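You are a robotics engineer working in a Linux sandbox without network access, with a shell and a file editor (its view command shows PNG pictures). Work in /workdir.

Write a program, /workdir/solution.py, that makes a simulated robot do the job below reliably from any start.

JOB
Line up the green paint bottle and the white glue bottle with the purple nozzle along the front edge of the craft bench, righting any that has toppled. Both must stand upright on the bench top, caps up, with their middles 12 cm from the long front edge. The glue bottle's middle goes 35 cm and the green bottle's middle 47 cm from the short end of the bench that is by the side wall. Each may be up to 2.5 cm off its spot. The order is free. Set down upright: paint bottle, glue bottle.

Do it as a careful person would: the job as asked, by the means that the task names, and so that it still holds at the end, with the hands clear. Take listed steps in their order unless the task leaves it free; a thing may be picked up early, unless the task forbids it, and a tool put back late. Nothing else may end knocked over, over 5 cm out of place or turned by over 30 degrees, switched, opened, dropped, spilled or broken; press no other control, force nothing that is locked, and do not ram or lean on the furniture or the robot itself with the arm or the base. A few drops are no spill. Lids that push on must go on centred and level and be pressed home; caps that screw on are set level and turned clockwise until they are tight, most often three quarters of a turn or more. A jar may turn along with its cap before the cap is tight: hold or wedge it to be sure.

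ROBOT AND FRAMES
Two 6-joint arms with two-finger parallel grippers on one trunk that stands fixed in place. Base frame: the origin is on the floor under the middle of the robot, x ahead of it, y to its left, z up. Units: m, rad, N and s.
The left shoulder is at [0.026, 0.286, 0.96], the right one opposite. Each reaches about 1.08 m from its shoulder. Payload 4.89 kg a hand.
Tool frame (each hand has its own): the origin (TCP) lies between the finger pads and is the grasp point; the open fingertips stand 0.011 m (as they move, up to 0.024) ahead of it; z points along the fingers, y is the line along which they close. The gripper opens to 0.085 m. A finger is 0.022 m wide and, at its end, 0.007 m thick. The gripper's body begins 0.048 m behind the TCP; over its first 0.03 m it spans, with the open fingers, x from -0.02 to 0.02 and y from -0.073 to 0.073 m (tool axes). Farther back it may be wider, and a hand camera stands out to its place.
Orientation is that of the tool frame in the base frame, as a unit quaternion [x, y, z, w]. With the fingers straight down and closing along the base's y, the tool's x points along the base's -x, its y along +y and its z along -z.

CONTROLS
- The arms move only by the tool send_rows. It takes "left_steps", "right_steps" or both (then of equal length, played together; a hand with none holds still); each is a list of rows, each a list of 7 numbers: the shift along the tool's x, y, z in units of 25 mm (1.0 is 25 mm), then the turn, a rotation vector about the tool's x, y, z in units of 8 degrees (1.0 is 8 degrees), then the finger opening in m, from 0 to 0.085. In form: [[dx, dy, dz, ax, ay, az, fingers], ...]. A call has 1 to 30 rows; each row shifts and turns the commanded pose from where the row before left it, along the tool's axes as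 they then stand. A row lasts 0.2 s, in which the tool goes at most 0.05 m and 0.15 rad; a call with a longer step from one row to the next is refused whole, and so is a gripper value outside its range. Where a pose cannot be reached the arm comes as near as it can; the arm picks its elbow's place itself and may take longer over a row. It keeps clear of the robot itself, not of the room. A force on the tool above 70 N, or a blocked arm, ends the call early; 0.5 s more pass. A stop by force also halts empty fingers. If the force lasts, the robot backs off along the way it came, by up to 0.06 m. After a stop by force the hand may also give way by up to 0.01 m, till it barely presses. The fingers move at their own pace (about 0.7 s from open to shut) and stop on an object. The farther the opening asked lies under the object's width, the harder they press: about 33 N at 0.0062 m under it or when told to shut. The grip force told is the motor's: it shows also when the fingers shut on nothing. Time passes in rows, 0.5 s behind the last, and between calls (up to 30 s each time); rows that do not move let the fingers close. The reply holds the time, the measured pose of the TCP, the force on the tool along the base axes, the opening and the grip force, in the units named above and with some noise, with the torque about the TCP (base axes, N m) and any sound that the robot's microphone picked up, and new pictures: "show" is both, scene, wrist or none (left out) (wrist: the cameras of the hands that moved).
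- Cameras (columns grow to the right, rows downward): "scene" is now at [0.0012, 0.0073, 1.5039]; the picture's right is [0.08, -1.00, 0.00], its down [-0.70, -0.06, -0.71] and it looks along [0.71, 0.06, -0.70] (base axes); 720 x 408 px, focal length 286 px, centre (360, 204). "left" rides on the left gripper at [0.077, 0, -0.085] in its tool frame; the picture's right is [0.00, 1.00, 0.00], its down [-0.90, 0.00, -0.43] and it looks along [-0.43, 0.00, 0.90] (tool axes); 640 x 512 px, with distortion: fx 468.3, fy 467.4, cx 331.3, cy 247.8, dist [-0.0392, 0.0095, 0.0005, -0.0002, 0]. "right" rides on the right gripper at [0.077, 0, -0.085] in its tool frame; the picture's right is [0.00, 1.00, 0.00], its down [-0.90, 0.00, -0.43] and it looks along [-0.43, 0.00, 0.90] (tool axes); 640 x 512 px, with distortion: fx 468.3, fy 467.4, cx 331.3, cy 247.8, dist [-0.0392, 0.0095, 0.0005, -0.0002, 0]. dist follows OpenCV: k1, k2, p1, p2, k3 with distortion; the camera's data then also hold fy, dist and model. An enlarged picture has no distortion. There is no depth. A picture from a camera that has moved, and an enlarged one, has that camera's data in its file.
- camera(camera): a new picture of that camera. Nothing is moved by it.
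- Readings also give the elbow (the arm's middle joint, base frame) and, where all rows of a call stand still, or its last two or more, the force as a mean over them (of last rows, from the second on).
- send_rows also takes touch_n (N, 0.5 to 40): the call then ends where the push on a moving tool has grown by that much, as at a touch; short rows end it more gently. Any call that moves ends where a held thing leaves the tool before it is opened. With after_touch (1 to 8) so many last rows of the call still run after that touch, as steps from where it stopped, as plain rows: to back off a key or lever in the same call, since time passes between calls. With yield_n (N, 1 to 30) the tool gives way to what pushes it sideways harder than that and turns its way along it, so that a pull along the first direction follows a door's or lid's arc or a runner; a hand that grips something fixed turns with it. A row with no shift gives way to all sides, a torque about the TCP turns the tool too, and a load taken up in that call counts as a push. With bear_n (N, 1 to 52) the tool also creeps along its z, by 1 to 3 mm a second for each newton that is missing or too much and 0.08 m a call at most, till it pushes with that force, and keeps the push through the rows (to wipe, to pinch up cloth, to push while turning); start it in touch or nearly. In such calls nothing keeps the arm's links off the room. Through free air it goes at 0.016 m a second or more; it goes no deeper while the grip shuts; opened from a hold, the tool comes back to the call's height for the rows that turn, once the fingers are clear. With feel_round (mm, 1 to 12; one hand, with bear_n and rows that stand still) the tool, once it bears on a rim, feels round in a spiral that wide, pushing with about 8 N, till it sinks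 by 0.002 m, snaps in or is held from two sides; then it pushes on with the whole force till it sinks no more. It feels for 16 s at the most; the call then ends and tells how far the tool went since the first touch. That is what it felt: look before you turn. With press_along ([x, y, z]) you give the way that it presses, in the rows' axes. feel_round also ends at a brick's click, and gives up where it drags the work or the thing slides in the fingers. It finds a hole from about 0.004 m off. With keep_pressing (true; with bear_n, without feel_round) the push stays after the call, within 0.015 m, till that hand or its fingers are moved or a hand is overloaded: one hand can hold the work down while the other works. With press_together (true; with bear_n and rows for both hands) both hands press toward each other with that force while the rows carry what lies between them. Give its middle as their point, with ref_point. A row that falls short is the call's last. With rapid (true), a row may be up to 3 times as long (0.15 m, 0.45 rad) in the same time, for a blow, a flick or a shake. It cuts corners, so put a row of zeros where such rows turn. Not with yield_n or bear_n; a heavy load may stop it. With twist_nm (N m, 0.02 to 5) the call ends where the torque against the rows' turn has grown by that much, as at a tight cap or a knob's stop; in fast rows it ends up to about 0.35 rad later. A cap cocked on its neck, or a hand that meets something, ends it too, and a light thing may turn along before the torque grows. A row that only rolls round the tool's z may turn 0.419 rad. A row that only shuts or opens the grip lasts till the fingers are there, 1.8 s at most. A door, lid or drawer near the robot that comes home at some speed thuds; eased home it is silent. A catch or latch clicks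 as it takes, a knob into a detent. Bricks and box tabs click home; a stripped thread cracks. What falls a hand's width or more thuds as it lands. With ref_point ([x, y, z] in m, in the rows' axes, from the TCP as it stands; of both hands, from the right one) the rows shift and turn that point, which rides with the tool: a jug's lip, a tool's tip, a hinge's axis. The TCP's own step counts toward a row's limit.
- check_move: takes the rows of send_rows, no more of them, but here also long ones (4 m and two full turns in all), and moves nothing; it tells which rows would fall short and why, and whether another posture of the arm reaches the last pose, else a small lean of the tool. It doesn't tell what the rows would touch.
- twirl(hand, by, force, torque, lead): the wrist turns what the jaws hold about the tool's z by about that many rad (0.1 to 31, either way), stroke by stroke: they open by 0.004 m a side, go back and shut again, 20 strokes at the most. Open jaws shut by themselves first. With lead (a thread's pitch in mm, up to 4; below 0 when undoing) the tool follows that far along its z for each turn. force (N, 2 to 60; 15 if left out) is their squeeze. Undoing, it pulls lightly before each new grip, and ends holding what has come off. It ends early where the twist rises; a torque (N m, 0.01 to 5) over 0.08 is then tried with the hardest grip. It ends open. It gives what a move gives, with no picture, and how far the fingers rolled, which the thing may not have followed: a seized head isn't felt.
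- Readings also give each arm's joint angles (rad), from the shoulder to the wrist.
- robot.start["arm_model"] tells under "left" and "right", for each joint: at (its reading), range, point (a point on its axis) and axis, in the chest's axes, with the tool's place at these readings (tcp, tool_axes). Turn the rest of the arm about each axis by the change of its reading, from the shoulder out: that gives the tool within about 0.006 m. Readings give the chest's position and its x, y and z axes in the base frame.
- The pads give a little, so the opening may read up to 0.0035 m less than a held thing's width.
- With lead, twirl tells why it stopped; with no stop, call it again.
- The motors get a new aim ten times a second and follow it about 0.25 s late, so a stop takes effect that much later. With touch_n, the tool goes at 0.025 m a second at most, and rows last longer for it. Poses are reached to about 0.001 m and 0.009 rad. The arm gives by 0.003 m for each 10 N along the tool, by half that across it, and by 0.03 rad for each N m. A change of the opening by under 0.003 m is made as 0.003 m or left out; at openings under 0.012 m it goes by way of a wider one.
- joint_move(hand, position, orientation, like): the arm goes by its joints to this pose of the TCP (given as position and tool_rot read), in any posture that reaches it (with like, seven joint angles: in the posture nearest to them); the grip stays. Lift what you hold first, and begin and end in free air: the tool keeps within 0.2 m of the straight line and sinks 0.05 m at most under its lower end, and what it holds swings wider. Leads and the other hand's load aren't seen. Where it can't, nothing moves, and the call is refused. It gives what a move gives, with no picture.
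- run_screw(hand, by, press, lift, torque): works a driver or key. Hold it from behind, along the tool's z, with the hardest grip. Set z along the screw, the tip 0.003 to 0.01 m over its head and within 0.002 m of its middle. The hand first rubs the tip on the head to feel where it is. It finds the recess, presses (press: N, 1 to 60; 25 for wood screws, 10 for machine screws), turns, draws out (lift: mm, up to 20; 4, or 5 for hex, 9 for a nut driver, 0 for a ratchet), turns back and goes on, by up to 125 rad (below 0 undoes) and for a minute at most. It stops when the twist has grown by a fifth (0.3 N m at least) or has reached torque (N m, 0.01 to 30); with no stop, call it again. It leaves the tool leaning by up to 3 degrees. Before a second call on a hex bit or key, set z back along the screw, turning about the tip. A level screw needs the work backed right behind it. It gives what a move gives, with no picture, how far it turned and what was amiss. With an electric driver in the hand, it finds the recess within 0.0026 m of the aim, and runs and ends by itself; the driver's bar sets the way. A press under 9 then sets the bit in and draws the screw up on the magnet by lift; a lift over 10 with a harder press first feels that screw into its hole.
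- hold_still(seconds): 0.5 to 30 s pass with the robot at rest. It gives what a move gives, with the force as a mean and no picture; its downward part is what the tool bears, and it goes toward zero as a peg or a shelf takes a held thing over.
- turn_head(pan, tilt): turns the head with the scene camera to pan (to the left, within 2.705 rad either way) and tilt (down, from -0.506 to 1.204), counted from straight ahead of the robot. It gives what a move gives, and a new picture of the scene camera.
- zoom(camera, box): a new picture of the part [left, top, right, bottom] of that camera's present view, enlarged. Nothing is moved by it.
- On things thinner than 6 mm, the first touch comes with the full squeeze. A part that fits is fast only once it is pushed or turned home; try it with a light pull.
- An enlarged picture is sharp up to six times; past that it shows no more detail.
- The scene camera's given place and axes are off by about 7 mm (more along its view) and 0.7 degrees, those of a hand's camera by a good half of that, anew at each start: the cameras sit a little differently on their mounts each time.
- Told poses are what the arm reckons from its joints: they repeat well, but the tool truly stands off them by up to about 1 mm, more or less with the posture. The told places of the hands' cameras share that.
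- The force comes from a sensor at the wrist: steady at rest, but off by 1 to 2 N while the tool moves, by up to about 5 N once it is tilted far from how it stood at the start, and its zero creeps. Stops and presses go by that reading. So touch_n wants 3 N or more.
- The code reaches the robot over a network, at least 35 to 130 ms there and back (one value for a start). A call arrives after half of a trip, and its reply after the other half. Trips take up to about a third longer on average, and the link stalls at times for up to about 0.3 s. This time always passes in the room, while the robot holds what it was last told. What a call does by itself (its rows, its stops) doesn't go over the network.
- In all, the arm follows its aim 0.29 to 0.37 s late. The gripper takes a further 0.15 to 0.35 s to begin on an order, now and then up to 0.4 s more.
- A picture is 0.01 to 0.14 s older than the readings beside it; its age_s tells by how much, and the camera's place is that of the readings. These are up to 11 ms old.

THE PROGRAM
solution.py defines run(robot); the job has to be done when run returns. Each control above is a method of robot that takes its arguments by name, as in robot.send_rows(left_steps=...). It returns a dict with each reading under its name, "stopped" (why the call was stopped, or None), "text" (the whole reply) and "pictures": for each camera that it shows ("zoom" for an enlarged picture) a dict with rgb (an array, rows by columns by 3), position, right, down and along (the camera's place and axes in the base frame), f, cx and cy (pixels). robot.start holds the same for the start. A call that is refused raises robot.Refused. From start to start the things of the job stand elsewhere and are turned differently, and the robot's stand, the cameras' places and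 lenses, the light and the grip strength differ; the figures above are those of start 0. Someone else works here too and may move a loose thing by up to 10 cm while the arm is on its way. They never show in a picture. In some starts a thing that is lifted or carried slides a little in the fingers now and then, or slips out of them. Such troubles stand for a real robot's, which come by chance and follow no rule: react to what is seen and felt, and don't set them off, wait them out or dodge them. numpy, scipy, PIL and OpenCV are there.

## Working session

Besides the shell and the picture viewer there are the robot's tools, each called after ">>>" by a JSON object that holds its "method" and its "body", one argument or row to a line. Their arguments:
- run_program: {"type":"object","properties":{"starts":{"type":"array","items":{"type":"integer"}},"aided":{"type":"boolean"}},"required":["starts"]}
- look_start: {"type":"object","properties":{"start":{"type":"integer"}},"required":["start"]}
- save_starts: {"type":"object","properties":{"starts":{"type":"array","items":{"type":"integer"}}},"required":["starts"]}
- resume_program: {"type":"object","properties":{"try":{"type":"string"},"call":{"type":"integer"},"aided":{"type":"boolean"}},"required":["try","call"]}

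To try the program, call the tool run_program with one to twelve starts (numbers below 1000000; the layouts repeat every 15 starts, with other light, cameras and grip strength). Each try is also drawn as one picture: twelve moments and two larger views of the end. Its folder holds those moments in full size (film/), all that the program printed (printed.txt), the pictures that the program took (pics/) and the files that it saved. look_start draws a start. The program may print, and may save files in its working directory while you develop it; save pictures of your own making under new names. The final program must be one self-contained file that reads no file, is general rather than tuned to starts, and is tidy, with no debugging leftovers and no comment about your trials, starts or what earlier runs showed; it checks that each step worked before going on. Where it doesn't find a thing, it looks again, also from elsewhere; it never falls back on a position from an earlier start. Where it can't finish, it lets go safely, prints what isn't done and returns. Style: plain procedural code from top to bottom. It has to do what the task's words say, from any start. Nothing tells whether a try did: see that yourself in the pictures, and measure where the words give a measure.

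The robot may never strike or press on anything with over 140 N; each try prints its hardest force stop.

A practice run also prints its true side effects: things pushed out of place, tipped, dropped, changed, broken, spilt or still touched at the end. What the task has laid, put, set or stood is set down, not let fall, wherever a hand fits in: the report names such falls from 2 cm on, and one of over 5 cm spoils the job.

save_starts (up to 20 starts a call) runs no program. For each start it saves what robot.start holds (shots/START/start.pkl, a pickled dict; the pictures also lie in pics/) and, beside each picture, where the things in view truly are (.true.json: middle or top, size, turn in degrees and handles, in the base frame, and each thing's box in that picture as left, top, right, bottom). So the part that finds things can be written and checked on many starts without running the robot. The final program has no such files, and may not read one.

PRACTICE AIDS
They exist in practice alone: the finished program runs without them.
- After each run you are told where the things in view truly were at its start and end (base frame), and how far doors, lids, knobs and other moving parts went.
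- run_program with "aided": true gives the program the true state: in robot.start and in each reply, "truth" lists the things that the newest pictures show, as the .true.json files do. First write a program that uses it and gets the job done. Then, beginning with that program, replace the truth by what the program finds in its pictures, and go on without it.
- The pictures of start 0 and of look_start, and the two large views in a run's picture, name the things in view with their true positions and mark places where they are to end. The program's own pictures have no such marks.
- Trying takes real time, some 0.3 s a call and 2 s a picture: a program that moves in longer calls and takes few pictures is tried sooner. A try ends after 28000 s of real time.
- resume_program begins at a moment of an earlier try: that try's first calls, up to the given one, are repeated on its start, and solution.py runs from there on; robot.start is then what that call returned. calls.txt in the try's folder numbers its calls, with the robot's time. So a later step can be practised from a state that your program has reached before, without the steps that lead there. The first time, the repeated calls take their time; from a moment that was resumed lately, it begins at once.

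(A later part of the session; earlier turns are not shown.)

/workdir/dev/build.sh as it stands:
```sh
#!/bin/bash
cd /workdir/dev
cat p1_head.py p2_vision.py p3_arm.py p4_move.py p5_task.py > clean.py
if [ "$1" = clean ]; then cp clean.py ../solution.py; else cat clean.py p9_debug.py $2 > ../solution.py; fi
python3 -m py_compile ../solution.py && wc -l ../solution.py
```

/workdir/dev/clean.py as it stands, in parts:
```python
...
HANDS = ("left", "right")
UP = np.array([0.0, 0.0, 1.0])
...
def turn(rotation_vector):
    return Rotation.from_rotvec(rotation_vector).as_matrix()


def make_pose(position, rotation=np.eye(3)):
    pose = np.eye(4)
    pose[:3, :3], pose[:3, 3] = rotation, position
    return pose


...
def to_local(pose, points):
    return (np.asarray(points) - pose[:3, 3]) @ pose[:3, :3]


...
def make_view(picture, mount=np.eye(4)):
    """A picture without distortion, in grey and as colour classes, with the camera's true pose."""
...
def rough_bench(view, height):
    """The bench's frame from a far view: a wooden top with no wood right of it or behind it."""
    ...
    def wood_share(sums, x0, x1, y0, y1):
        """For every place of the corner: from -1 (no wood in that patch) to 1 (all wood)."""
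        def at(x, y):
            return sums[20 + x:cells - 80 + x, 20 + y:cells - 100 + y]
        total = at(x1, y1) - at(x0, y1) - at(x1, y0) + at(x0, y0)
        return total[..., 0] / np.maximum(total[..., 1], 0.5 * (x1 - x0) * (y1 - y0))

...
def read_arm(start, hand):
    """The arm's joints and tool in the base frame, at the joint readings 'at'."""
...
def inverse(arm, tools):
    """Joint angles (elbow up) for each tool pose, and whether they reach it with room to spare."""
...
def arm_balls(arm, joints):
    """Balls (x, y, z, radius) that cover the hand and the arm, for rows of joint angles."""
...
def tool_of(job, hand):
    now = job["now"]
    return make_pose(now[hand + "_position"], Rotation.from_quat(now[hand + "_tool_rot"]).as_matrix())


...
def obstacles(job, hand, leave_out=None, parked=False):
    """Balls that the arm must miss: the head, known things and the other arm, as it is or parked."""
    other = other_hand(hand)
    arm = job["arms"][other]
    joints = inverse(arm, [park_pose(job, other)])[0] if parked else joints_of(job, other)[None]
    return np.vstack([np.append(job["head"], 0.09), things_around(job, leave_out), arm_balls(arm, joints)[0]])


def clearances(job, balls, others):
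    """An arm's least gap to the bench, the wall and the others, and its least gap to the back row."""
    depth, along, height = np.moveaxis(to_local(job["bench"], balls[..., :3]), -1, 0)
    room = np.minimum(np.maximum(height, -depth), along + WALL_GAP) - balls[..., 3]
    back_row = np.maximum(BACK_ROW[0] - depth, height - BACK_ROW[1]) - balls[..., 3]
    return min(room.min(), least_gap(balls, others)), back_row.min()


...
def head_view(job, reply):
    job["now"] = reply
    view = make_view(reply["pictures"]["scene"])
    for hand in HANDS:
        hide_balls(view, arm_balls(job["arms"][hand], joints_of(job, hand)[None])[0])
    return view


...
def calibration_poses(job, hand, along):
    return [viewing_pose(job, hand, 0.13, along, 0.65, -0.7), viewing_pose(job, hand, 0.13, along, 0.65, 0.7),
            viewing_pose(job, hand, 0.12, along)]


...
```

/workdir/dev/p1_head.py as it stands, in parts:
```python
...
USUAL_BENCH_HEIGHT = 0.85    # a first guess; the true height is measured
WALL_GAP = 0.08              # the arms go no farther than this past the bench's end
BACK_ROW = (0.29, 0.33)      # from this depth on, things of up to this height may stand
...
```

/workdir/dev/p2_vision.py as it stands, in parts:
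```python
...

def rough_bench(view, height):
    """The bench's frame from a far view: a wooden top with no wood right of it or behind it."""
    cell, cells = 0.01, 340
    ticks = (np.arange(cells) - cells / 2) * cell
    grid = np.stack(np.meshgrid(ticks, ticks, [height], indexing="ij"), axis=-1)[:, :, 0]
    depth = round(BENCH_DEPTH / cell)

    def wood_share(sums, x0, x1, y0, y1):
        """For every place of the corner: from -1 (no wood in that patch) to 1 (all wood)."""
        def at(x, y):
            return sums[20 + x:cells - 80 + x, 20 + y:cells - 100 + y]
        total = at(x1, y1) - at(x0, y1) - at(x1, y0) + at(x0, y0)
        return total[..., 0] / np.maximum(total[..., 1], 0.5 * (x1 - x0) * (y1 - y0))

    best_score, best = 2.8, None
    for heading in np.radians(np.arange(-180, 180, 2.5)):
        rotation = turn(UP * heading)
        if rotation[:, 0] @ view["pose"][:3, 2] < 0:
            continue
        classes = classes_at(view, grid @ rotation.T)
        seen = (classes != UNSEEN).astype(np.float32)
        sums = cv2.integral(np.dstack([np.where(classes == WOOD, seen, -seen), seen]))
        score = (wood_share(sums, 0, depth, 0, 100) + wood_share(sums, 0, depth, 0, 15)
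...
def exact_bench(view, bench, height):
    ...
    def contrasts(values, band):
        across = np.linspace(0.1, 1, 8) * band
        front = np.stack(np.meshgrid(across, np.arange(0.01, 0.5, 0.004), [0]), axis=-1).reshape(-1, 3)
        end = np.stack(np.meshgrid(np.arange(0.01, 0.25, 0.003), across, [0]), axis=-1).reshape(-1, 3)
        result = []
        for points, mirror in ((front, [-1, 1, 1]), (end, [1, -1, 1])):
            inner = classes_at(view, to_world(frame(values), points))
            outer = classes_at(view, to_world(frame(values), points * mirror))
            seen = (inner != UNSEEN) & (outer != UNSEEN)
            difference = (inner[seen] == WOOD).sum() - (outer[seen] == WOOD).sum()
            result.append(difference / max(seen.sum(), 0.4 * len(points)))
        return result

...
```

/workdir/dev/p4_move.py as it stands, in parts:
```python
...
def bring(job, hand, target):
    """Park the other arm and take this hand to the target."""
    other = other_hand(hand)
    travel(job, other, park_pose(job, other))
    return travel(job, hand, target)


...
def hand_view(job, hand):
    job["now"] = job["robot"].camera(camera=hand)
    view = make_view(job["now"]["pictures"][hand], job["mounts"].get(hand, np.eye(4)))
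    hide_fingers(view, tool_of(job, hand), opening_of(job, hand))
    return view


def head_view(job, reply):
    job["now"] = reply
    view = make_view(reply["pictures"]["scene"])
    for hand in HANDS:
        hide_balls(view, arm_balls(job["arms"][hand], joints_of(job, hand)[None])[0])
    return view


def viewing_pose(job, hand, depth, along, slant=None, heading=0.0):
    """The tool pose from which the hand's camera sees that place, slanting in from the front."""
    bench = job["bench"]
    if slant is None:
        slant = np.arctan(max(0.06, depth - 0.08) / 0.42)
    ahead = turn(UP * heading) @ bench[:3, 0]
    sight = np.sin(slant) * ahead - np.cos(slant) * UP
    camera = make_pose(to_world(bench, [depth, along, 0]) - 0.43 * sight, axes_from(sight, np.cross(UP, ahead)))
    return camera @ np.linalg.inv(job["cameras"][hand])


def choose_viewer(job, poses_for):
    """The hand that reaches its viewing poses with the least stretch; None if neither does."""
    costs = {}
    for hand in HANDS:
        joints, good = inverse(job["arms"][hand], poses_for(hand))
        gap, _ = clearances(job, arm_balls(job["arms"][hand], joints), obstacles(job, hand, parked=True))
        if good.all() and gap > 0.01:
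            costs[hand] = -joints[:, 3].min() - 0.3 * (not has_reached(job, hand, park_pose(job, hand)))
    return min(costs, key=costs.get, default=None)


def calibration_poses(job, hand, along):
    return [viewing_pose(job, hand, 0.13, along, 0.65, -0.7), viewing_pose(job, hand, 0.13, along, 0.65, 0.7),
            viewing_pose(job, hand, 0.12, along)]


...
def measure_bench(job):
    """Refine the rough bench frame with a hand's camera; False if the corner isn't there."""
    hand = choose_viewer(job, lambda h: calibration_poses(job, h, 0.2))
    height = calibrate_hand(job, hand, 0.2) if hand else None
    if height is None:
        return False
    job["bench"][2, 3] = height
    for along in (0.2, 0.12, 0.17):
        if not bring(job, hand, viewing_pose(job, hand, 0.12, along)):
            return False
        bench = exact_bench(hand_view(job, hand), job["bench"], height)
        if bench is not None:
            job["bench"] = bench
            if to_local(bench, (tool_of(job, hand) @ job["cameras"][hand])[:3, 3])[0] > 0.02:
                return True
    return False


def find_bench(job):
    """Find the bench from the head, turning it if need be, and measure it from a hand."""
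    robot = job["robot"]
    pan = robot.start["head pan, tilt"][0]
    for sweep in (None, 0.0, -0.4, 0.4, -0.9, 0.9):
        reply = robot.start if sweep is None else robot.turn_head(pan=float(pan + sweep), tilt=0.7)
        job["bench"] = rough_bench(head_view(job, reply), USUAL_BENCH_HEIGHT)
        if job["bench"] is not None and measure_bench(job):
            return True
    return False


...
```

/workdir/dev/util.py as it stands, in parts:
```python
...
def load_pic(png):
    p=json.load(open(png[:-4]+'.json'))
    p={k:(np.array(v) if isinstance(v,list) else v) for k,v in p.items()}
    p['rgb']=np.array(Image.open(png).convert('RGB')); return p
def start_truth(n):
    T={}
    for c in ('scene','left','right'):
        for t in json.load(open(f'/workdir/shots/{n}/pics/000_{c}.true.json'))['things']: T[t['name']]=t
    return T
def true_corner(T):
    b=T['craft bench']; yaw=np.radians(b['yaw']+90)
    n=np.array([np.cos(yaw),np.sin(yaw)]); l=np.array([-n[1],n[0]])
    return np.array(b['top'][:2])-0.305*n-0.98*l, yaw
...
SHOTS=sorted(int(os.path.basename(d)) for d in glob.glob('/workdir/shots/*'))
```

```bash
cd /workdir; cat dev/p5_task.py dev/p9_debug.py; cat dev/t_rough.py dev/util.py
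```

```text
# ---------------------------------------------------------------- planning

def grip_of(name, pose):
    return THINGS[name]["standing grip" if is_standing(pose) else "lying grip"]


def grasps(job, name, pose):
    """Tool poses that take the thing, each with a cost: from above if it stands, across if it lies."""
    height, angle, short, _ = grip_of(name, pose)
    axis, angle = pose[:3, 2], np.radians(angle)
    if is_standing(pose):
        choices = [(turn(UP * a) @ -job["bench"][:3, 0], 1, 0.1 * abs(a)) for a in np.radians(range(-150, 151, 30))]
    else:
        choices = [(UP, 1, 0.0), (UP, -1, 0.8)]
    result = []
    for side, flip, cost in choices:
        fingers = -np.sin(angle) * side - np.cos(angle) * axis
        place = pose[:3, 3] + height * axis - short * fingers
        result.append((make_pose(place, axes_from(fingers, flip * (side - axis))), cost))
    return result


def carry_path(job, name, tool, hold, place, yaw=0.0):
    """Tool poses that bring the held thing upright over the place, always just clear of the bench."""
    thing = tool @ hold
    tipping = np.cross(thing[:3, 2], UP)
    tipping *= np.arccos(np.clip(thing[2, 2], -1, 1)) / max(np.linalg.norm(tipping), 1e-9)
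    start, path = middle_of(name, thing), []
    count = 2 + int(max(np.linalg.norm(tipping), abs(yaw)) / 0.25)
    for share in np.arange(1, count + 1) / count:
        rotation = turn(UP * yaw * share) @ turn(tipping * share) @ thing[:3, :3]
        pose = make_pose(start + (place - start) * share - rotation[:, 2] * length_of(name) / 2, rotation)
        pose[2, 3] += job["bench"][2, 3] + CARRY_HEIGHT - lowest_of(name, pose)
        path.append(pose @ np.linalg.inv(hold))
    return path


def propped_gap(job, name):
    """How far the foot of an eraser that leans on the lying thing stands off it; None if none does."""
    if name == "eraser" or "eraser" not in job["things"] or is_standing(job["things"][name]):
        return None
    pose, eraser = job["things"][name], job["things"]["eraser"]
    foot, top = to_local(pose, to_world(eraser, RINGS["eraser"]))
    touches = abs(top[:, 2].max()) < 0.008 and abs(top[:, 0].mean()) < 0.03
    return -foot[:, 2].max() if touches and 0.7 < eraser[2, 2] < 0.998 else None


def lift_pose(job, name, grasp):
    """Straight up, and also away from anything that leant on the thing."""
    away = 0.0 if propped_gap(job, name) is None else 0.025
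    return shifted(grasp, UP * CARRY_HEIGHT + away * job["things"][name][:3, 2])


def plan_move(job, name, spot):
    """The best hand, grasp and way for standing the thing on the spot; None if there is none."""
    pose, inward = job["things"][name], job["bench"][:3, 0]
    halfway = (middle_of(name, pose) + spot) / 2
    options = []
    for grasp, grasp_cost in grasps(job, name, pose):
        hold, lifted = np.linalg.inv(grasp) @ pose, lift_pose(job, name, grasp)
        for yaw in np.radians((0, -60, 60) if is_standing(pose) else range(-180, 181, 30)):
            for bend in (0.0, -0.07, 0.1):
                via = halfway + bend * inward
                carried = [lifted] + carry_path(job, name, lifted, hold, via, yaw)
                carried += carry_path(job, name, carried[-1], hold, spot)
                down = shifted(carried[-1], -UP * CARRY_HEIGHT)
                balls = np.array([thing_balls(name, tool @ hold) for tool in carried])
                gap = min(least_gap(balls, things_around(job, name)), 0.02)
                options.append({"grasp": grasp, "via": via, "yaw": yaw, "gap": gap,
                                "cost": grasp_cost + 8 * abs(bend) - 60 * gap,
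                                "tools": [backed(grasp, APPROACH), grasp, *carried, down, backed(down, RETREAT)]})
    splits = np.cumsum([len(option["tools"]) for option in options])[:-1]
    best_cost, best = np.inf, None
    for hand in HANDS:
        arm, others = job["arms"][hand], obstacles(job, hand, name, parked=True)
        all_joints, all_good = inverse(arm, [tool for option in options for tool in option["tools"]])
        for option, joints, good in zip(options, np.split(all_joints, splits), np.split(all_good, splits)):
            steps = np.abs(np.diff(joints, axis=0)).max(axis=1)
            if not good.all() or steps.max() > 1.2:
                continue
            gap, back_row = clearances(job, arm_balls(arm, joints), others)
            cost = (option["cost"] - 60 * min(gap, 0.02) - 30 * min(back_row, 0.02) + 0.1 * steps.sum()
                    + np.abs(joints[:, 5] - np.pi / 2).max() ** 2 + max(0.0, 1.0 - joints[:, 3].min()))
            if gap > 0.002 and cost < best_cost:
                best_cost, best = cost, dict(option, hand=hand, cost=cost)
    return best


# ---------------------------------------------------------------- picking and placing

def close_in(job, name, plan):
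    """Bring the open fingers round the thing, looking again on the way in. Gives the grasp, or
    None if the thing has gone from where the plan has it."""
    hand, grasp, planned = plan["hand"], plan["grasp"], job["things"][name]
    if not bring(job, hand, backed(grasp, APPROACH)):
        return None
    for distance in (0.06, 0.0):
        pose = find_resting(hand_view(job, hand), name, job["bench"], 0.3)
        if pose is not None:
            job["things"][name] = pose
        if (pose is None or pose[:3, 2] @ planned[:3, 2] < 0.97
                or np.linalg.norm(middle_of(name, pose) - middle_of(name, planned)) > 0.015):
            back_out(job, hand, 0.05)
            return None
        grasp = min((tool for tool, _ in grasps(job, name, pose)), key=lambda t: np.abs(t - plan["grasp"]).sum())
        gently = {} if distance else {"touch_n": 8}
        play(job, hand, [backed(grasp, 0.06), backed(grasp, distance)], step=0.025, **gently)
    if has_reached(job, hand, grasp) and match_quality(hand_view(job, hand), name, job["things"][name]) > 0.3:
        return grasp
    back_out(job, hand)
    return None


def stand_propped_up(job, hand, axis, gap, opening):
    """Slide the gripped bottle slowly against what leans on it until that stands on its own foot."""
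    pushed = shifted(tool_of(job, hand), UP * 0.001 - axis * np.clip(gap + 0.002, 0.012, 0.028))
    play(job, hand, [pushed], opening, step=0.002)
    play(job, hand, [shifted(pushed, axis * 0.004)], opening, step=0.002)


def still_holds(job, hand, width):
    return abs(opening_of(job, hand) - width) < 0.004


def check_hold(job, hand, name, hold):
    """The held thing's pose in the tool's frame, as the hand's camera shows it now."""
    view, tool = hand_view(job, hand), tool_of(job, hand)
    found = find_in_hand(view, name, tool, hold)
    return found if match_quality(view, name, tool @ found) > 0.5 else hold


def carry(job, hand, name, hold, place, yaw, opening):
    """Carry the held thing to the place; False if that isn't safe with it held like this, or fails."""
    arm, path = job["arms"][hand], carry_path(job, name, tool_of(job, hand), hold, place, yaw)
    joints, good = inverse(arm, path)
    if not good.all() or clearances(job, arm_balls(arm, joints), obstacles(job, hand, name))[0] < -0.003:
        return False
    return play(job, hand, path, opening, step=0.014, swing=0.1) and has_reached(job, hand, path[-1])


def set_down(job, hand, name, hold, opening):
    """Lower the held thing until the bench is felt to bear it."""
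    for _ in range(3):
        before = tool_of(job, hand)
        gap = max(0.0, lowest_of(name, before @ hold) - job["bench"][2, 3])
        touched = not play(job, hand, [shifted(before, -UP * (gap + 0.008))], opening, step=0.004, touch_n=4)
        sunk = before[2, 3] - tool_of(job, hand)[2, 3]
        if touched and (gap - sunk < 0.003 or sunk < 0.002):
            return


def move_to_spot(job, name, spot, plan):
    """One try at taking the thing, righting it and standing it on the spot. It ends with the
    hand open and drawn back, whatever happens on the way."""
    hand = plan["hand"]
    make_ready(job, hand)
    job["fresh"].clear()
    grasp = close_in(job, name, plan)
    if grasp is None:
        return
    pose = job["things"][name]
    hold, expected = np.linalg.inv(grasp) @ pose, grip_of(name, pose)[3]
    opening = expected - SQUEEZE
    set_fingers(job, hand, opening)
    width = opening_of(job, hand)
    if abs(width - expected) > 0.005:
        print(f"The grip on the {name} is not right; letting go.")
        back_out(job, hand)
        return

    gap = propped_gap(job, name)
    if gap is not None:
        stand_propped_up(job, hand, pose[:3, 2], gap, opening)
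    going = play(job, hand, [lift_pose(job, name, grasp)], opening, step=0.008)
    for place, yaw in ((plan["via"], plan["yaw"]), (spot, 0.0), (spot, 0.0), (spot, 0.0)):
        if not (going and still_holds(job, hand, width)):
            break
        hold = check_hold(job, hand, name, hold)
        held = tool_of(job, hand) @ hold
        if np.linalg.norm((middle_of(name, held) - spot)[:2]) < 0.004 and held[2, 2] > np.cos(0.05):
            break
        going = carry(job, hand, name, hold, place, yaw, opening)

    if still_holds(job, hand, width):
        set_down(job, hand, name, hold, opening)
    else:
        print(f"The {name} slipped from the fingers.")
    job["things"][name] = tool_of(job, hand) @ hold
    back_out(job, hand)


# ---------------------------------------------------------------- the job

def spot_of(job, name):
    return to_world(job["bench"], [*THINGS[name]["spot"], 0])


def is_in_place(job, name):
    pose = job["things"][name]
    return is_standing(pose) and np.linalg.norm((middle_of(name, pose) - spot_of(job, name))[:2]) < ON_SPOT


def run(robot):
    job = {"robot": robot, "now": robot.start, "bench": None, "things": {}, "fresh": set(), "mounts": {},
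           "arms": {hand: read_arm(robot.start, hand) for hand in HANDS},
           "head": np.array(robot.start["pictures"]["scene"]["position"])}
    job["cameras"] = {hand: np.linalg.inv(tool_of(job, hand)) @ make_view(robot.start["pictures"][hand])["pose"]
                      for hand in HANDS}
    if not find_bench(job):
        print("Not done: the bench's corner was not found, and neither bottle was moved.")
        return

    for tries_left in range(9, -1, -1):
        found = [name for name in reversed(BOTTLES) if locate(job, name)]
        todo = [name for name in BOTTLES if name in found and not is_in_place(job, name)]
        if not todo or not tries_left:
            break
        plans = [(name, plan_move(job, name, spot_of(job, name))) for name in todo]
        plans = [(name, plan) for name, plan in plans if plan is not None]
        if not plans:
            break
        name, plan = min(plans, key=lambda item: item[1]["gap"] < 0.005)
        move_to_spot(job, name, spot_of(job, name), plan)

    for hand in HANDS:
        travel(job, hand, park_pose(job, hand))
    for name in BOTTLES:
        if name not in found:
            print(f"Not done: the {name} was not found.")
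        elif name in todo:
            print(f"Not done: the {name} is not upright on its spot.")
        else:
            print(f"The {name} stands on its spot.")


# ======== development wrapper
import time as _time, traceback as _tb
_LOG=[]; _TRUTH={}; _JOB={}
def _log(*a): _LOG.append(' '.join(str(x) for x in a))
def _mm(v): return (np.asarray(v)*1000).round().astype(int).tolist()
def _desc(name,p):
    if p is None: return 'None'
    m=middle_of(name,p); out=f"{_mm(m)} tilt {np.degrees(np.arccos(np.clip(p[2,2],-1,1))):.0f} hd {np.degrees(np.arctan2(p[1,2],p[0,2])):.0f}"
    t=_TRUTH.get('pink eraser' if name=='eraser' else name)
    if t: out+=f" ERR {_mm(m-t['centre'])} true tilt {t['tilt']} foot {t['foot_top_z'][0]}"
    return out
class _Robot:
    def __init__(s,r): s._r=r; s.start=r.start; s.Refused=r.Refused; s._note(r.start)
    def _note(s,r):
        for t in r.get('truth') or []:
            old=_TRUTH.get(t['name']); _TRUTH[t['name']]=t
    def __getattr__(s,k):
        def f(**kw):
            r=getattr(s._r,k)(**kw); s._note(r); s.n=s.__dict__.get('n',0)+1
            if k=='send_rows':
                h='left' if 'left_steps' in kw else 'right'
                _log(f"   #{s.n} {h} {len(kw[h+'_steps'])} t={r['time']} p={_mm(r[h+'_position'])} F={r[h+'_ft_force']} w={r[h+'_gripper_width']} g={r[h+'_grasp_force']} {('STOP '+r['stopped'][:90]) if r['stopped'] else ''}")
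            else: _log(f"   #{s.n} {k} {kw}")
            return r
        return f
def _wrap(name,fmt):
    f=globals()[name]
    def g(*a,**k):
        t=_time.process_time(); r=f(*a,**k); m=fmt(r,*a,**k)
        if m: _log(name,m,f'({_time.process_time()-t:.1f}s)')
        return r
    globals()[name]=g
def _b(b): return 'None' if b is None else f"{_mm(b[:3,3])} {np.degrees(np.arctan2(b[1,0],b[0,0])):.1f}"
_wrap('rough_bench',lambda r,*a:_b(r))
_wrap('exact_bench',lambda r,*a:_b(r))
_wrap('calibrate',lambda r,*a:'None' if r is None else f"shift {_mm(r[0][:3,3])} rot {np.degrees(Rotation.from_matrix(r[0][:3,:3]).as_rotvec()).round(2)} height {r[1]:.4f}")
_wrap('find_resting',lambda r,v,n,*a:r is not None and f"{n} {_desc(n,r)} q {match_quality(v,n,r):.2f} sh {share_in_view(v,n,r):.2f}")
_wrap('find_propped',lambda r,v,*a:_desc('eraser',r)+('' if r is None else f" q {match_quality(v,'eraser',r):.2f}"))
_wrap('find_in_hand',lambda r,v,n,t,h:f"{n} {_desc(n,t@r)} q {match_quality(v,n,t@r):.2f} change {_mm(to_world(r,UP*0.1)-to_world(h,UP*0.1))}")
_wrap('plan_move',lambda r,j,n,*a:f"{n} "+('None' if r is None else f"{r['hand']} z {r['grasp'][:3,2].round(2)} x {r['grasp'][:3,0].round(2)} yaw {np.degrees(r['yaw']):.0f} via {_mm(r['via'])} gap {r['gap']:.3f} cost {r['cost']:.2f}"))
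_wrap('travel',lambda r,j,h,t:(not r) and f"FAILED {h} {_mm(t[:3,3])}")
_wrap('carry',lambda r,*a:(not r) and "FAILED")
_wrap('close_in',lambda r,*a:r is None and "FAILED")
_wrap('stand_propped_up',lambda r,j,h,a,g,o:f"gap {g:.4f}")
_wrap('find_bench',lambda r,j:_JOB.update(j=j))
_run=run
def run(robot):
    try: _run(_Robot(robot))
    except Exception:
        _log(_tb.format_exc()); print(_tb.format_exc()[-600:])
    open('log.txt','w').write('\n'.join(_LOG)+'\n')
from util import *
exec(open('clean.py').read().replace("    return best\n\n\ndef calibrate","    global SC; SC=best_score\n    return best\n\n\ndef calibrate"))
for n in SHOTS:
    s=pickle.load(open(f'../shots/{n}/start.pkl','rb')); T=start_truth(n); c,yaw=true_corner(T); B=make_pose([*c,0.86],turn(UP*yaw))
    job={'arms':{h:read_arm(s,h) for h in HANDS}}
    b=rough_bench(head_view(job,s),0.85)
    print(n,(str((to_local(B,b[:3,3])[:2]*1000).round().astype(int))+f" {np.degrees(np.arctan2(b[1,0],b[0,0])-yaw):.0f}" if b is not None else 'None'),f'{SC:.1f}',end=' | ')
import json,pickle,glob,os,sys,numpy as np,cv2
from PIL import Image
def load_pic(png):
    p=json.load(open(png[:-4]+'.json'))
    p={k:(np.array(v) if isinstance(v,list) else v) for k,v in p.items()}
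    p['rgb']=np.array(Image.open(png).convert('RGB')); return p
def start_truth(n):
    T={}
    for c in ('scene','left','right'):
        for t in json.load(open(f'/workdir/shots/{n}/pics/000_{c}.true.json'))['things']: T[t['name']]=t
    return T
def true_corner(T):
    b=T['craft bench']; yaw=np.radians(b['yaw']+90)
    n=np.array([np.cos(yaw),np.sin(yaw)]); l=np.array([-n[1],n[0]])
    return np.array(b['top'][:2])-0.305*n-0.98*l, yaw
def montage(ims,w,cols,out):
    ims=[cv2.resize(i,(w,int(i.shape[0]*w/i.shape[1])),interpolation=cv2.INTER_AREA) for i in ims]
    h=max(i.shape[0] for i in ims); M=np.zeros((h*((len(ims)+cols-1)//cols),w*cols,3),np.uint8)
    for k,i in enumerate(ims): M[(k//cols)*h:(k//cols)*h+i.shape[0],(k%cols)*w:(k%cols+1)*w]=i
    Image.fromarray(M).save(out)
SHOTS=sorted(int(os.path.basename(d)) for d in glob.glob('/workdir/shots/*'))
```

```bash
cd /workdir/dev; sed -i 's/best_score, best = 2.8, None/best_score, best = 2.0, None/' p2_vision.py; ./build.sh; python3 t_rough.py
```

```text
1082 ../solution.py
0 [ 20 -10] 0 3.1 | 1 [-10  -1] 0 2.3 | 2 [ 30 -10] 0 3.2 | 3 [ 20 -20] 0 3.2 | 4 [50  0] 0 3.4 | 5 [10 -6] -2 3.1 | 6 [30  0] 0 3.1 | 7 [20  0] 0 3.3 | 8 [ 30 -10] 0 3.3 | 9 [50 10] 0 3.3 | 10 [0 0] 0 3.2 | 11 [ 30 -20] 0 3.2 | 12 [ 20 -20] 0 3.1 | 13 [ 20 -10] 0 3.1 | 14 [ 31 -14] 2 3.2 | 16 [-20   9] 0 2.6 | 31 [-10  -1] 0 2.7 | 46 [50 -1] 0 2.6 | 61 [40 -1] 0 3.1 | 76 [ 20 -25] 3 2.8 | 91 [ -1 -25] 3 2.9 | 100 [ 50 -10] 0 3.1 | 101 [30  0] 0 3.1 | 102 [40  0] 0 3.1 | 103 [60  0] 0 3.1 | 104 [ 0 10] 0 3.4 | 105 [10 -6] -2 3.2 | 107 [-26  21] -5 3.2 | 108 [20 20] 0 3.4 | 109 [20  0] 0 3.2 | 110 [22 24] -2 3.0 | 111 [30  0] 0 3.1 | 112 [40  0] 0 3.2 | 113 [30 10] 0 3.2 | 114 [ 20 -10] 0 3.4 | 
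```

>>> {"method": "run_program", "body": {
  "starts": [0,1,4],
  "aided": true
}}

```text
start 0: the program ran to its end; ended at 11 s after 5 calls; force stops 0; side effects: none; picture: runs/006_start0/film.png
truly, at the start (base frame, m): paint bottle middle [0.724, 0.187, 0.889], turned 180.0 degrees; craft bench top [0.875, 0.52, 0.86], turned -90.0 degrees; glue bottle middle [0.788, -0.264, 0.947], turned 44.0 degrees; bottle cap middle [0.724, 0.113, 0.889], turned 180.0 degrees; pink eraser middle [0.72, 0.28, 0.888], turned 92.0 degrees; thread spool middle [0.72, 0.331, 0.881], turned -90.0 degrees
truly, at the end (base frame, m): paint bottle middle [0.724, 0.187, 0.889], turned 180.0 degrees; craft bench top [0.875, 0.52, 0.86], turned -90.0 degrees; glue bottle middle [0.788, -0.264, 0.947], turned 44.0 degrees; bottle cap middle [0.724, 0.113, 0.889], turned 180.0 degrees; pink eraser middle [0.72, 0.28, 0.888], turned 92.0 degrees; thread spool middle [0.72, 0.331, 0.881], turned -90.0 degrees
truly, parts that move: back room light switch rocker turns from -7 (shut) to 7 (open) degrees: 7 at the start, 7 to 7 on the way, 7 at the end
Not done: the bench's corner was not found, and neither bottle was moved.

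start 1: the program ran to its end; ended at 7 s after 3 calls; force stops 0; side effects: none; picture: runs/006_start1/film.png
truly, at the start (base frame, m): paint bottle middle [0.344, 0.68, 0.889], turned -135.0 degrees; craft bench top [0.215, 1.022, 0.86], turned -45.0 degrees; glue bottle middle [0.699, 0.415, 0.947], turned 86.0 degrees; thread spool middle [0.24, 0.778, 0.881], turned -45.0 degrees; pink eraser middle [0.275, 0.742, 0.888], turned 137.0 degrees; glue gun switch middle [0.115, 1.064, 0.892], turned to -12.0 degrees (shut -12.0, open 12.0); small picture frame middle [-0.064, 0.969, 0.867], turned -43.0 degrees; bottle cap middle [0.397, 0.627, 0.889], turned -135.0 degrees; pyrography pen middle [0.399, 0.923, 0.879], turned -45.0 degrees; pyrography pen switch middle [0.441, 0.88, 0.89], turned to -12.0 degrees (shut -12.0, open 12.0); pen rest tile middle [0.399, 0.923, 0.863], turned -45.0 degrees; glue gun trigger middle [0.097, 1.098, 0.875], slid to -0.0 (shut 0.0, open 0.012); glue gun middle [0.112, 1.088, 0.875], turned -45.0 degrees; glue gun cord middle [0.241, 1.106, 0.877]
truly, at the end (base frame, m): paint bottle middle [0.344, 0.68, 0.889], turned -135.0 degrees; craft bench top [0.215, 1.022, 0.86], turned -45.0 degrees; glue bottle middle [0.699, 0.415, 0.947], turned 86.0 degrees; bottle cap middle [0.397, 0.627, 0.889], turned -135.0 degrees; horse near foreleg middle [0.804, 0.53, 0.995], turned to -0.0 degrees (shut -40.0, open 70.0); horse near hindleg middle [0.857, 0.415, 0.995], turned to 0.0 degrees (shut -40.0, open 70.0); horse near fore cannon middle [0.803, 0.53, 0.914], turned to -0.0 degrees (shut -80.0, open 20.0); wooden model horse middle [0.86, 0.489, 0.969], turned -65.0 degrees
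truly, parts that move: glue gun switch turns from -12 (shut) to 12 (open) degrees: -12 at the start, -12 to -12 on the way, -12 at the end; pyrography pen switch turns from -12 (shut) to 12 (open) degrees: -12 at the start, -12 to -12 on the way, -12 at the end; glue gun trigger slides from 0 (shut) to 12 (open) mm: -0 at the start, -0 to -0 on the way, -0 at the end; horse near foreleg turns from -40 (shut) to 70 (open) degrees: -0 at the start, -0 to -0 on the way, -0 at the end; horse near hindleg turns from -40 (shut) to 70 (open) degrees: 0 at the start, 0 to 0 on the way, 0 at the end; horse neck turns from -70 (shut) to 15 (open) degrees: -0 at the start, -0 to -0 on the way, -0 at the end; horse head turns from -30 (shut) to 30 (open) degrees: -0 at the start, -0 to -0 on the way, -0 at the end; horse near fore cannon turns from -80 (shut) to 20 (open) degrees: -0 at the start, -0 to -0 on the way, -0 at the end
 height = calibrate_hand(job, hand, 0.2) if hand else None
             ~~~~~~~~~~~~~~^^^^^^^^^^^^^^^^
  File "solution.py", line 712, in calibrate_hand
    views.append(hand_view(job, hand))
                 ~~~~~~~~~^^^^^^^^^^^
  File "solution.py", line 666, in hand_view
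    hide_fingers(view, tool_of(job, hand), opening_of(job, hand))
                       ~~~~~~~^^^^^^^^^^^
  File "solution.py", line 536, in tool_of
    return make_pose(now[hand + "_position"], Rotation.from_quat(now[hand + "_tool_rot"]).as_matrix())
                     ~~~^^^^^^^^^^^^^^^^^^^^
KeyError: 'left_position'

start 4: the program ran to its end; ended at 11 s after 5 calls; force stops 0; side effects: none; picture: runs/006_start4/film.png
truly, at the start (base frame, m): paint bottle middle [0.724, 0.187, 0.889], turned 180.0 degrees; craft bench top [0.875, 0.52, 0.86], turned -90.0 degrees; glue bottle middle [0.781, -0.237, 0.947], turned -122.0 degrees; pink eraser middle [0.72, 0.28, 0.888], turned 92.0 degrees; thread spool middle [0.72, 0.331, 0.881], turned -90.0 degrees; bottle cap middle [0.724, 0.113, 0.889], turned 180.0 degrees
truly, at the end (base frame, m): paint bottle middle [0.724, 0.187, 0.889], turned 180.0 degrees; craft bench top [0.875, 0.52, 0.86], turned -90.0 degrees; glue bottle middle [0.781, -0.237, 0.947], turned -122.0 degrees; pink eraser middle [0.72, 0.28, 0.888], turned 92.0 degrees; thread spool middle [0.72, 0.331, 0.881], turned -90.0 degrees; bottle cap middle [0.724, 0.113, 0.889], turned 180.0 degrees
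Not done: the bench's corner was not found, and neither bottle was moved.
```

```bash
cd /workdir; cat runs/006_start0/log.txt; cat runs/006_start1/log.txt | head; cat runs/006_start0/calls.txt; ls runs/006_start0 runs/006_start0/pics
```

```text
rough_bench [590, -470, 850] 0.0 (0.5s)
   #1 turn_head {'pan': 0.084, 'tilt': 0.7}
rough_bench [590, -470, 850] 0.0 (0.5s)
   #2 turn_head {'pan': -0.316, 'tilt': 0.7}
rough_bench [580, -470, 850] 0.0 (0.5s)
   #3 turn_head {'pan': 0.48400000000000004, 'tilt': 0.7}
rough_bench [600, -480, 850] 0.0 (0.5s)
   #4 turn_head {'pan': -0.8160000000000001, 'tilt': 0.7}
rough_bench [551, -454, 850] -2.5 (0.5s)
   #5 turn_head {'pan': 0.984, 'tilt': 0.7}
rough_bench [1210, 190, 850] 90.0 (0.5s)
rough_bench [686, 106, 850] 45.0 (0.5s)
   #1 right 7 t=2.8 p=[240, -64, 1240] F=[0.4, 0.3, -0.5] w=0.0851 g=0.1 
   #2 left 16 t=6.7 p=[468, 325, 1125] F=[-0.4, 0.0, 0.7] w=0.0851 g=0.0 
   #3 camera {'camera': 'left'}
Traceback (most recent call last):
  File "solution.py", line 1079, in run
    try: _run(_Robot(robot))
         ~~~~^^^^^^^^^^^^^^^
  File "solution.py", line 1005, in run
    if not find_bench(job):
1 1.7 s turn_head
2 3.5 s turn_head
3 5.6 s turn_head
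4 8.1 s turn_head
5 10.9 s turn_head
runs/006_start0:
calls.txt
film
film.png
log.txt
pics
printed.txt
solution.py

runs/006_start0/pics:
000_left.json
000_left.png
000_right.json
000_right.png
000_scene.json
000_scene.png
001_scene.json
001_scene.png
002_scene.json
002_scene.png
003_scene.json
003_scene.png
004_scene.json
004_scene.png
005_scene.json
005_scene.png
```

```bash
cd /workdir/dev; cat > t_rough2.py <<'E'
from util import *
src=open('clean.py').read().replace("    return best\n\n\ndef calibrate","    global SC; SC=best_score\n    return best\n\n\ndef calibrate")
for fl in ('0.5','0.3','0.15'):
    exec(src.replace("0.5 * (x1 - x0)",fl+" * (x1 - x0)"))
    print('floor',fl)
    for n in (1,16,31,46,76,0,5):
        s=pickle.load(open(f'../shots/{n}/start.pkl','rb')); T=start_truth(n); c,yaw=true_corner(T); B=make_pose([*c,0.86],turn(UP*yaw))
        job={'arms':{h:read_arm(s,h) for h in HANDS}}
        b=rough_bench(head_view(job,s),0.85)
        print(n,(str((to_local(B,b[:3,3])[:2]*1000).round().astype(int))+f" {np.degrees(np.arctan2(b[1,0],b[0,0])-yaw):.0f}" if b is not None else 'None'),f'{SC:.1f}',end=' | ')
    print()
    for n in (0,4):
      s=pickle.load(open(f'../shots/{n}/start.pkl','rb'))
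      for k in range(1,6):
        s['pictures']['scene']=load_pic(f'../runs/006_start{n}/pics/00{k}_scene.png')
        b=rough_bench(head_view(job,s),0.85)
        print(k,None if b is None else ((b[:2,3]*1000).round(),round(np.degrees(np.arctan2(b[1,0],b[0,0])))),f'{SC:.1f}',end=' | ')
      print()
E
python3 t_rough2.py
cat > t_view.py <<'E'
from util import *
exec(open('clean.py').read())
np.set_printoptions(precision=2,suppress=True,linewidth=150)
for n in (0,1):
    s=pickle.load(open(f'../shots/{n}/start.pkl','rb')); T=start_truth(n); c,yaw=true_corner(T); B=make_pose([*c,0.86],turn(UP*yaw))
    job={'now':s,'bench':B,'things':{},'arms':{h:read_arm(s,h) for h in HANDS},'head':np.array(s["pictures"]["scene"]["position"])}
    job["cameras"] = {hand: np.linalg.inv(tool_of(job, hand)) @ make_view(s["pictures"][hand])["pose"] for hand in HANDS}
    for h in HANDS:
        P=calibration_poses(job,h,0.2)
        J,g=inverse(job['arms'][h],P)
        for p,j,gg in zip(P,J,g):
            print(n,h,p[:3,3],p[:3,2],p[:3,0],j,gg,np.array(clearances(job,arm_balls(job['arms'][h],j[None]),obstacles(job,h,parked=True))))
    print(job['arms']['left']['range'])
E
python3 t_view.py
```

```text
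floor 0.5
1 [-10  -1] 0 2.3 | 16 [-20   9] 0 2.6 | 31 [-10  -1] 0 2.7 | 46 [50 -1] 0 2.6 | 76 [ 20 -25] 3 2.8 | 0 [ 20 -10] 0 3.1 | 5 [10 -6] -2 3.1 | 
1 (array([ 590., -470.]), 0) 3.1 | 2 (array([ 580., -470.]), 0) 3.3 | 3 (array([ 600., -480.]), 0) 3.1 | 4 (array([ 551., -454.]), -2) 3.2 | 5 (array([1210.,  190.]), 90) 2.5 | 
1 (array([ 620., -460.]), 0) 3.3 | 2 (array([ 620., -470.]), 0) 3.3 | 3 (array([ 610., -450.]), 0) 3.4 | 4 (array([ 570., -480.]), 0) 2.9 | 5 (array([ 590., -490.]), 0) 2.5 | 
floor 0.3
1 [30 -1] 0 2.4 | 16 [19 -5] 3 2.7 | 31 [10 -1] 0 2.8 | 46 [60 -1] 0 2.8 | 76 [ 32 -40] 5 2.9 | 0 [ 20 -10] 0 3.1 | 5 [10 -6] -2 3.1 | 
1 (array([ 590., -470.]), 0) 3.1 | 2 (array([ 580., -470.]), 0) 3.3 | 3 (array([ 600., -480.]), 0) 3.1 | 4 (array([ 551., -454.]), -2) 3.2 | 5 (array([ 572., -205.]), -2) 2.6 | 
1 (array([ 620., -460.]), 0) 3.3 | 2 (array([ 620., -470.]), 0) 3.3 | 3 (array([ 610., -450.]), 0) 3.4 | 4 (array([ 610., -480.]), 0) 3.1 | 5 (array([ 590., -520.]), 0) 2.6 | 
floor 0.15
1 [ 51 -28] 5 2.4 | 16 [29 -5] 3 2.7 | 31 [20 -1] 0 2.9 | 46 [60 -1] 0 2.8 | 76 [ 32 -40] 5 2.9 | 0 [ 20 -10] 0 3.1 | 5 [10 -6] -2 3.1 | 
1 (array([ 590., -470.]), 0) 3.1 | 2 (array([ 580., -470.]), 0) 3.3 | 3 (array([ 600., -480.]), 0) 3.1 | 4 (array([ 551., -454.]), -2) 3.2 | 5 (array([ 572., -205.]), -2) 2.6 | 
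1 (array([ 620., -460.]), 0) 3.3 | 2 (array([ 620., -470.]), 0) 3.3 | 3 (array([ 610., -450.]), 0) 3.4 | 4 (array([ 620., -480.]), 0) 3.1 | 5 (array([246., 849.]), 28) 2.7 | 
0 left [ 0.57 -0.15  1.14] [ 0.15 -0.13 -0.98] [-0.75  0.63 -0.2 ] [ 0.66  0.53  0.    0.97  1.71  1.56 -0.03] True [0.08 0.24]
0 left [ 0.57 -0.37  1.14] [ 0.15  0.13 -0.98] [-0.75 -0.63 -0.2 ] [ 0.9   1.14  0.   -0.06  1.13  1.77  1.59] False [-0.05  0.29]
0 left [ 0.68 -0.26  1.18] [-0.3  -0.   -0.95] [-0.95  0.    0.3 ] [0.63 0.97 0.   0.18 0.97 1.39 0.62] False [0.08 0.17]
0 right [ 0.57 -0.15  1.14] [ 0.16 -0.13 -0.98] [-0.75  0.63 -0.2 ] [0.32 0.13 0.   1.49 1.73 1.75 1.01] True [0.07 0.24]
0 right [ 0.57 -0.37  1.14] [ 0.16  0.13 -0.98] [-0.75 -0.63 -0.2 ] [-0.24 -0.08  0.    1.71  1.75  1.41 -0.93] True [-0.02  0.24]
0 right [ 0.68 -0.26  1.18] [-0.3  -0.   -0.95] [-0.95  0.    0.3 ] [0.04 0.57 0.   0.68 0.94 1.56 0.04] True [0.06 0.1 ]
[[-2.97  2.97]
 [-1.66  1.95]
 [ 0.    0.  ]
 [ 0.03  2.86]
 [-1.15  4.76]
 [-2.97  2.97]
 [-3.05  3.05]]
1 left [0.47 0.33 1.13] [ 0.2   0.02 -0.98] [-0.98 -0.08 -0.2 ] [-0.12 -0.33  0.    1.93  1.8   1.56 -0.03] True [0.1  0.24]
1 left [0.63 0.18 1.13] [ 0.02  0.2  -0.98] [-0.08 -0.98 -0.2 ] [0.26 0.31 0.   1.24 1.51 1.77 1.75] True [0.08 0.21]
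1 left [0.63 0.33 1.18] [-0.21 -0.21 -0.95] [-0.68 -0.67  0.3 ] [-0.16  0.29  0.    1.1   1.14  1.39  0.61] True [0.2 0.1]
1 right [0.48 0.33 1.14] [ 0.2   0.02 -0.98] [-0.98 -0.08 -0.2 ] [0.95 1.04 0.   0.06 1.24 1.73 0.86] False [0.13 0.25]
1 right [0.63 0.18 1.14] [ 0.02  0.2  -0.98] [-0.08 -0.98 -0.2 ] [ 0.6   0.78  0.    0.55  1.46  1.41 -0.87] True [-0.02  0.24]
1 right [0.63 0.33 1.18] [-0.21 -0.21 -0.95] [-0.68 -0.67  0.3 ] [0.77 1.04 0.   0.06 0.9  1.56 0.02] False [0.08 0.24]
[[-2.97  2.97]
 [-1.66  1.95]
 [ 0.    0.  ]
 [ 0.03  2.86]
 [-1.15  4.76]
 [-2.97  2.97]
 [-3.05  3.05]]
```

```bash
cd /workdir/dev; python3 - <<'E'
import re
def sub(f,a,b):
    s=open(f).read(); assert s.count(a)==1,(f,a,s.count(a)); open(f,'w').write(s.replace(a,b))
sub('p4_move.py','''    job["now"] = job["robot"].camera(camera=hand)
    view = make_view(job["now"]["pictures"][hand], job["mounts"].get(hand, np.eye(4)))
''','''    view = make_view(job["robot"].camera(camera=hand)["pictures"][hand], job["mounts"].get(hand, np.eye(4)))
''')
sub('p4_move.py','''    job["now"] = reply
''','')
sub('p4_move.py','0.65, -0.7), viewing_pose(job, hand, 0.13, along, 0.65, 0.7)','0.65, -0.85), viewing_pose(job, hand, 0.13, along, 0.65, 0.3)')
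sub('p1_head.py','WALL_GAP = 0.08 ','WALL_GAP = 0.10 ')
sub('p2_vision.py','def rough_bench(view, height):','def rough_bench(view, height, least_score):')
sub('p2_vision.py','best_score, best = 2.0, None','best_score, best = least_score, None')
sub('p4_move.py','rough_bench(head_view(job, reply), USUAL_BENCH_HEIGHT)','rough_bench(head_view(job, reply), USUAL_BENCH_HEIGHT, 2.8 if sweep else 2.0)')
E
./build.sh
cat > t_view.py <<'E'
from util import *
exec(open('clean.py').read())
np.set_printoptions(precision=2,suppress=True,linewidth=150)
for n in SHOTS:
    s=pickle.load(open(f'../shots/{n}/start.pkl','rb'))
    job={'now':s,'things':{},'arms':{h:read_arm(s,h) for h in HANDS},'head':np.array(s["pictures"]["scene"]["position"])}
    job['bench']=rough_bench(head_view(job,s),0.85,2.0)
    job["cameras"] = {hand: np.linalg.inv(tool_of(job, hand)) @ make_view(s["pictures"][hand])["pose"] for hand in HANDS}
    h=choose_viewer(job, lambda h: calibration_poses(job, h, 0.2))
    if h:
        J,g=inverse(job['arms'][h],calibration_poses(job,h,0.2))
        print(n,h,np.array(clearances(job,arm_balls(job['arms'][h],J),obstacles(job,h,parked=True))),J[:,3].min().round(2),end=' | ')
    else: print(n,None,end=' | ')
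E
python3 t_view.py
```

```text
1080 ../solution.py
0 right [0.06 0.1 ] 0.62 | 1 left [0.1 0.1] 1.15 | 2 right [0.06 0.1 ] 0.55 | 3 right [0.08 0.1 ] 0.68 | 4 right [0.06 0.1 ] 0.36 | 5 right [0.06 0.1 ] 0.64 | 6 right [0.07 0.1 ] 0.61 | 7 right [0.07 0.1 ] 0.67 | 8 right [0.06 0.1 ] 0.55 | 9 None | 10 right [0.07 0.1 ] 0.78 | 11 right [0.06 0.1 ] 0.56 | 12 right [0.06 0.1 ] 0.64 | 13 right [0.06 0.1 ] 0.63 | 14 right [0.07 0.1 ] 0.6 | 16 left [0.09 0.1 ] 1.2 | 31 left [0.09 0.1 ] 1.16 | 46 left [0.09 0.1 ] 0.99 | 61 left [0.09 0.1 ] 1.02 | 76 left [0.09 0.1 ] 1.06 | 91 left [0.11 0.1 ] 1.1 | 100 right [0.07 0.1 ] 0.47 | 101 right [0.06 0.1 ] 0.54 | 102 right [0.06 0.1 ] 0.46 | 103 None | 104 right [0.06 0.1 ] 0.71 | 105 right [0.06 0.1 ] 0.63 | 107 None | 108 right [0.07 0.1 ] 0.65 | 109 right [0.06 0.1 ] 0.61 | 110 right [0.03 0.1 ] 0.52 | 111 right [0.07 0.1 ] 0.61 | 112 right [0.07 0.1 ] 0.53 | 113 right [0.06 0.1 ] 0.52 | 114 right [0.06 0.1 ] 0.62 | 
```

```bash
cd /workdir/dev; cat > ed.py <<'E'
def sub(f,a,b):
    s=open(f).read(); assert s.count(a)==1,(f,a,s.count(a)); open(f,'w').write(s.replace(a,b))
E
python3 - <<'E'
from ed import sub
sub('p4_move.py','np.arctan(max(0.06, depth - 0.08) / 0.42)','np.arctan(max(0.14, depth - 0.04) / 0.40)')
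sub('p4_move.py','''def calibration_poses(job, hand, along):
    return [viewing_pose(job, hand, 0.13, along, 0.65, -0.85), viewing_pose(job, hand, 0.13, along, 0.65, 0.3),
            viewing_pose(job, hand, 0.12, along)]
''','''def edge_pose(job, hand, along):
    """Over the bench's front strip, looking along the front edge toward the side wall."""
    return viewing_pose(job, hand, 0.08, along - 0.04, 0.3, -np.pi / 2)


def calibration_poses(job, hand, along):
    return [viewing_pose(job, hand, 0.13, along, 0.65, heading) for heading in (0.3, -0.6)] + [edge_pose(job, hand, along)]
''')
sub('p4_move.py','''    for along in (0.2, 0.12, 0.17):
        if not bring(job, hand, viewing_pose(job, hand, 0.12, along)):''','''    for along in (0.2, 0.14, 0.17):
        if not bring(job, hand, edge_pose(job, hand, along)):''')
sub('p2_vision.py','np.arange(0.01, 0.5, 0.004)','np.arange(0.01, 0.4, 0.003)')
E
./build.sh; python3 t_view.py
```

```text
1084 ../solution.py
0 right [0.06 0.13] 1.19 | 1 left [0.1  0.13] 1.35 | 2 right [0.06 0.13] 1.15 | 3 right [0.08 0.13] 1.21 | 4 right [0.06 0.13] 1.07 | 5 right [0.06 0.13] 1.19 | 6 right [0.07 0.13] 1.18 | 7 right [0.07 0.13] 1.21 | 8 right [0.06 0.13] 1.15 | 9 right [0.06 0.13] 1.06 | 10 right [0.07 0.13] 1.27 | 11 right [0.06 0.13] 1.16 | 12 right [0.06 0.13] 1.19 | 13 right [0.06 0.13] 1.19 | 14 right [0.07 0.13] 1.18 | 16 left [0.1  0.13] 1.38 | 31 left [0.1  0.13] 1.35 | 46 left [0.1  0.13] 1.25 | 61 left [0.1  0.13] 1.27 | 76 left [0.1  0.13] 1.26 | 91 left [0.12 0.13] 1.29 | 100 right [0.07 0.13] 1.11 | 101 right [0.06 0.13] 1.15 | 102 right [0.06 0.13] 1.1 | 103 right [0.06 0.13] 1.03 | 104 right [0.06 0.13] 1.24 | 105 right [0.06 0.13] 1.19 | 107 None | 108 right [0.07 0.13] 1.19 | 109 right [0.06 0.13] 1.18 | 110 right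 [0.03 0.13] 1.13 | 111 right [0.07 0.13] 1.17 | 112 right [0.07 0.13] 1.14 | 113 right [0.06 0.13] 1.13 | 114 right [0.06 0.13] 1.18 | 
```

```bash
cd /workdir/dev; python3 - <<'E'
from ed import sub
sub('p4_move.py','''    return [viewing_pose(job, hand, 0.13, along, 0.65, heading) for heading in (0.3, -0.6)] + [edge_pose(job, hand, along)]
''','''    return [viewing_pose(job, hand, 0.13, along, 0.65, 0.0), viewing_pose(job, hand, 0.13, along, 0.65, -0.75),
            edge_pose(job, hand, along)]
''')
sub('p4_move.py','if good.all() and gap > 0.01:','if good.all() and gap > 0.0:')
E
./build.sh; python3 t_view.py | tr '|' '\n' | awk '{print $1,$2,$3}' | sort -k3 | head -5
```

```text
1085 ../solution.py
  
107 right [0.
110 right [0.03
105 right [0.05
5 right [0.05
```

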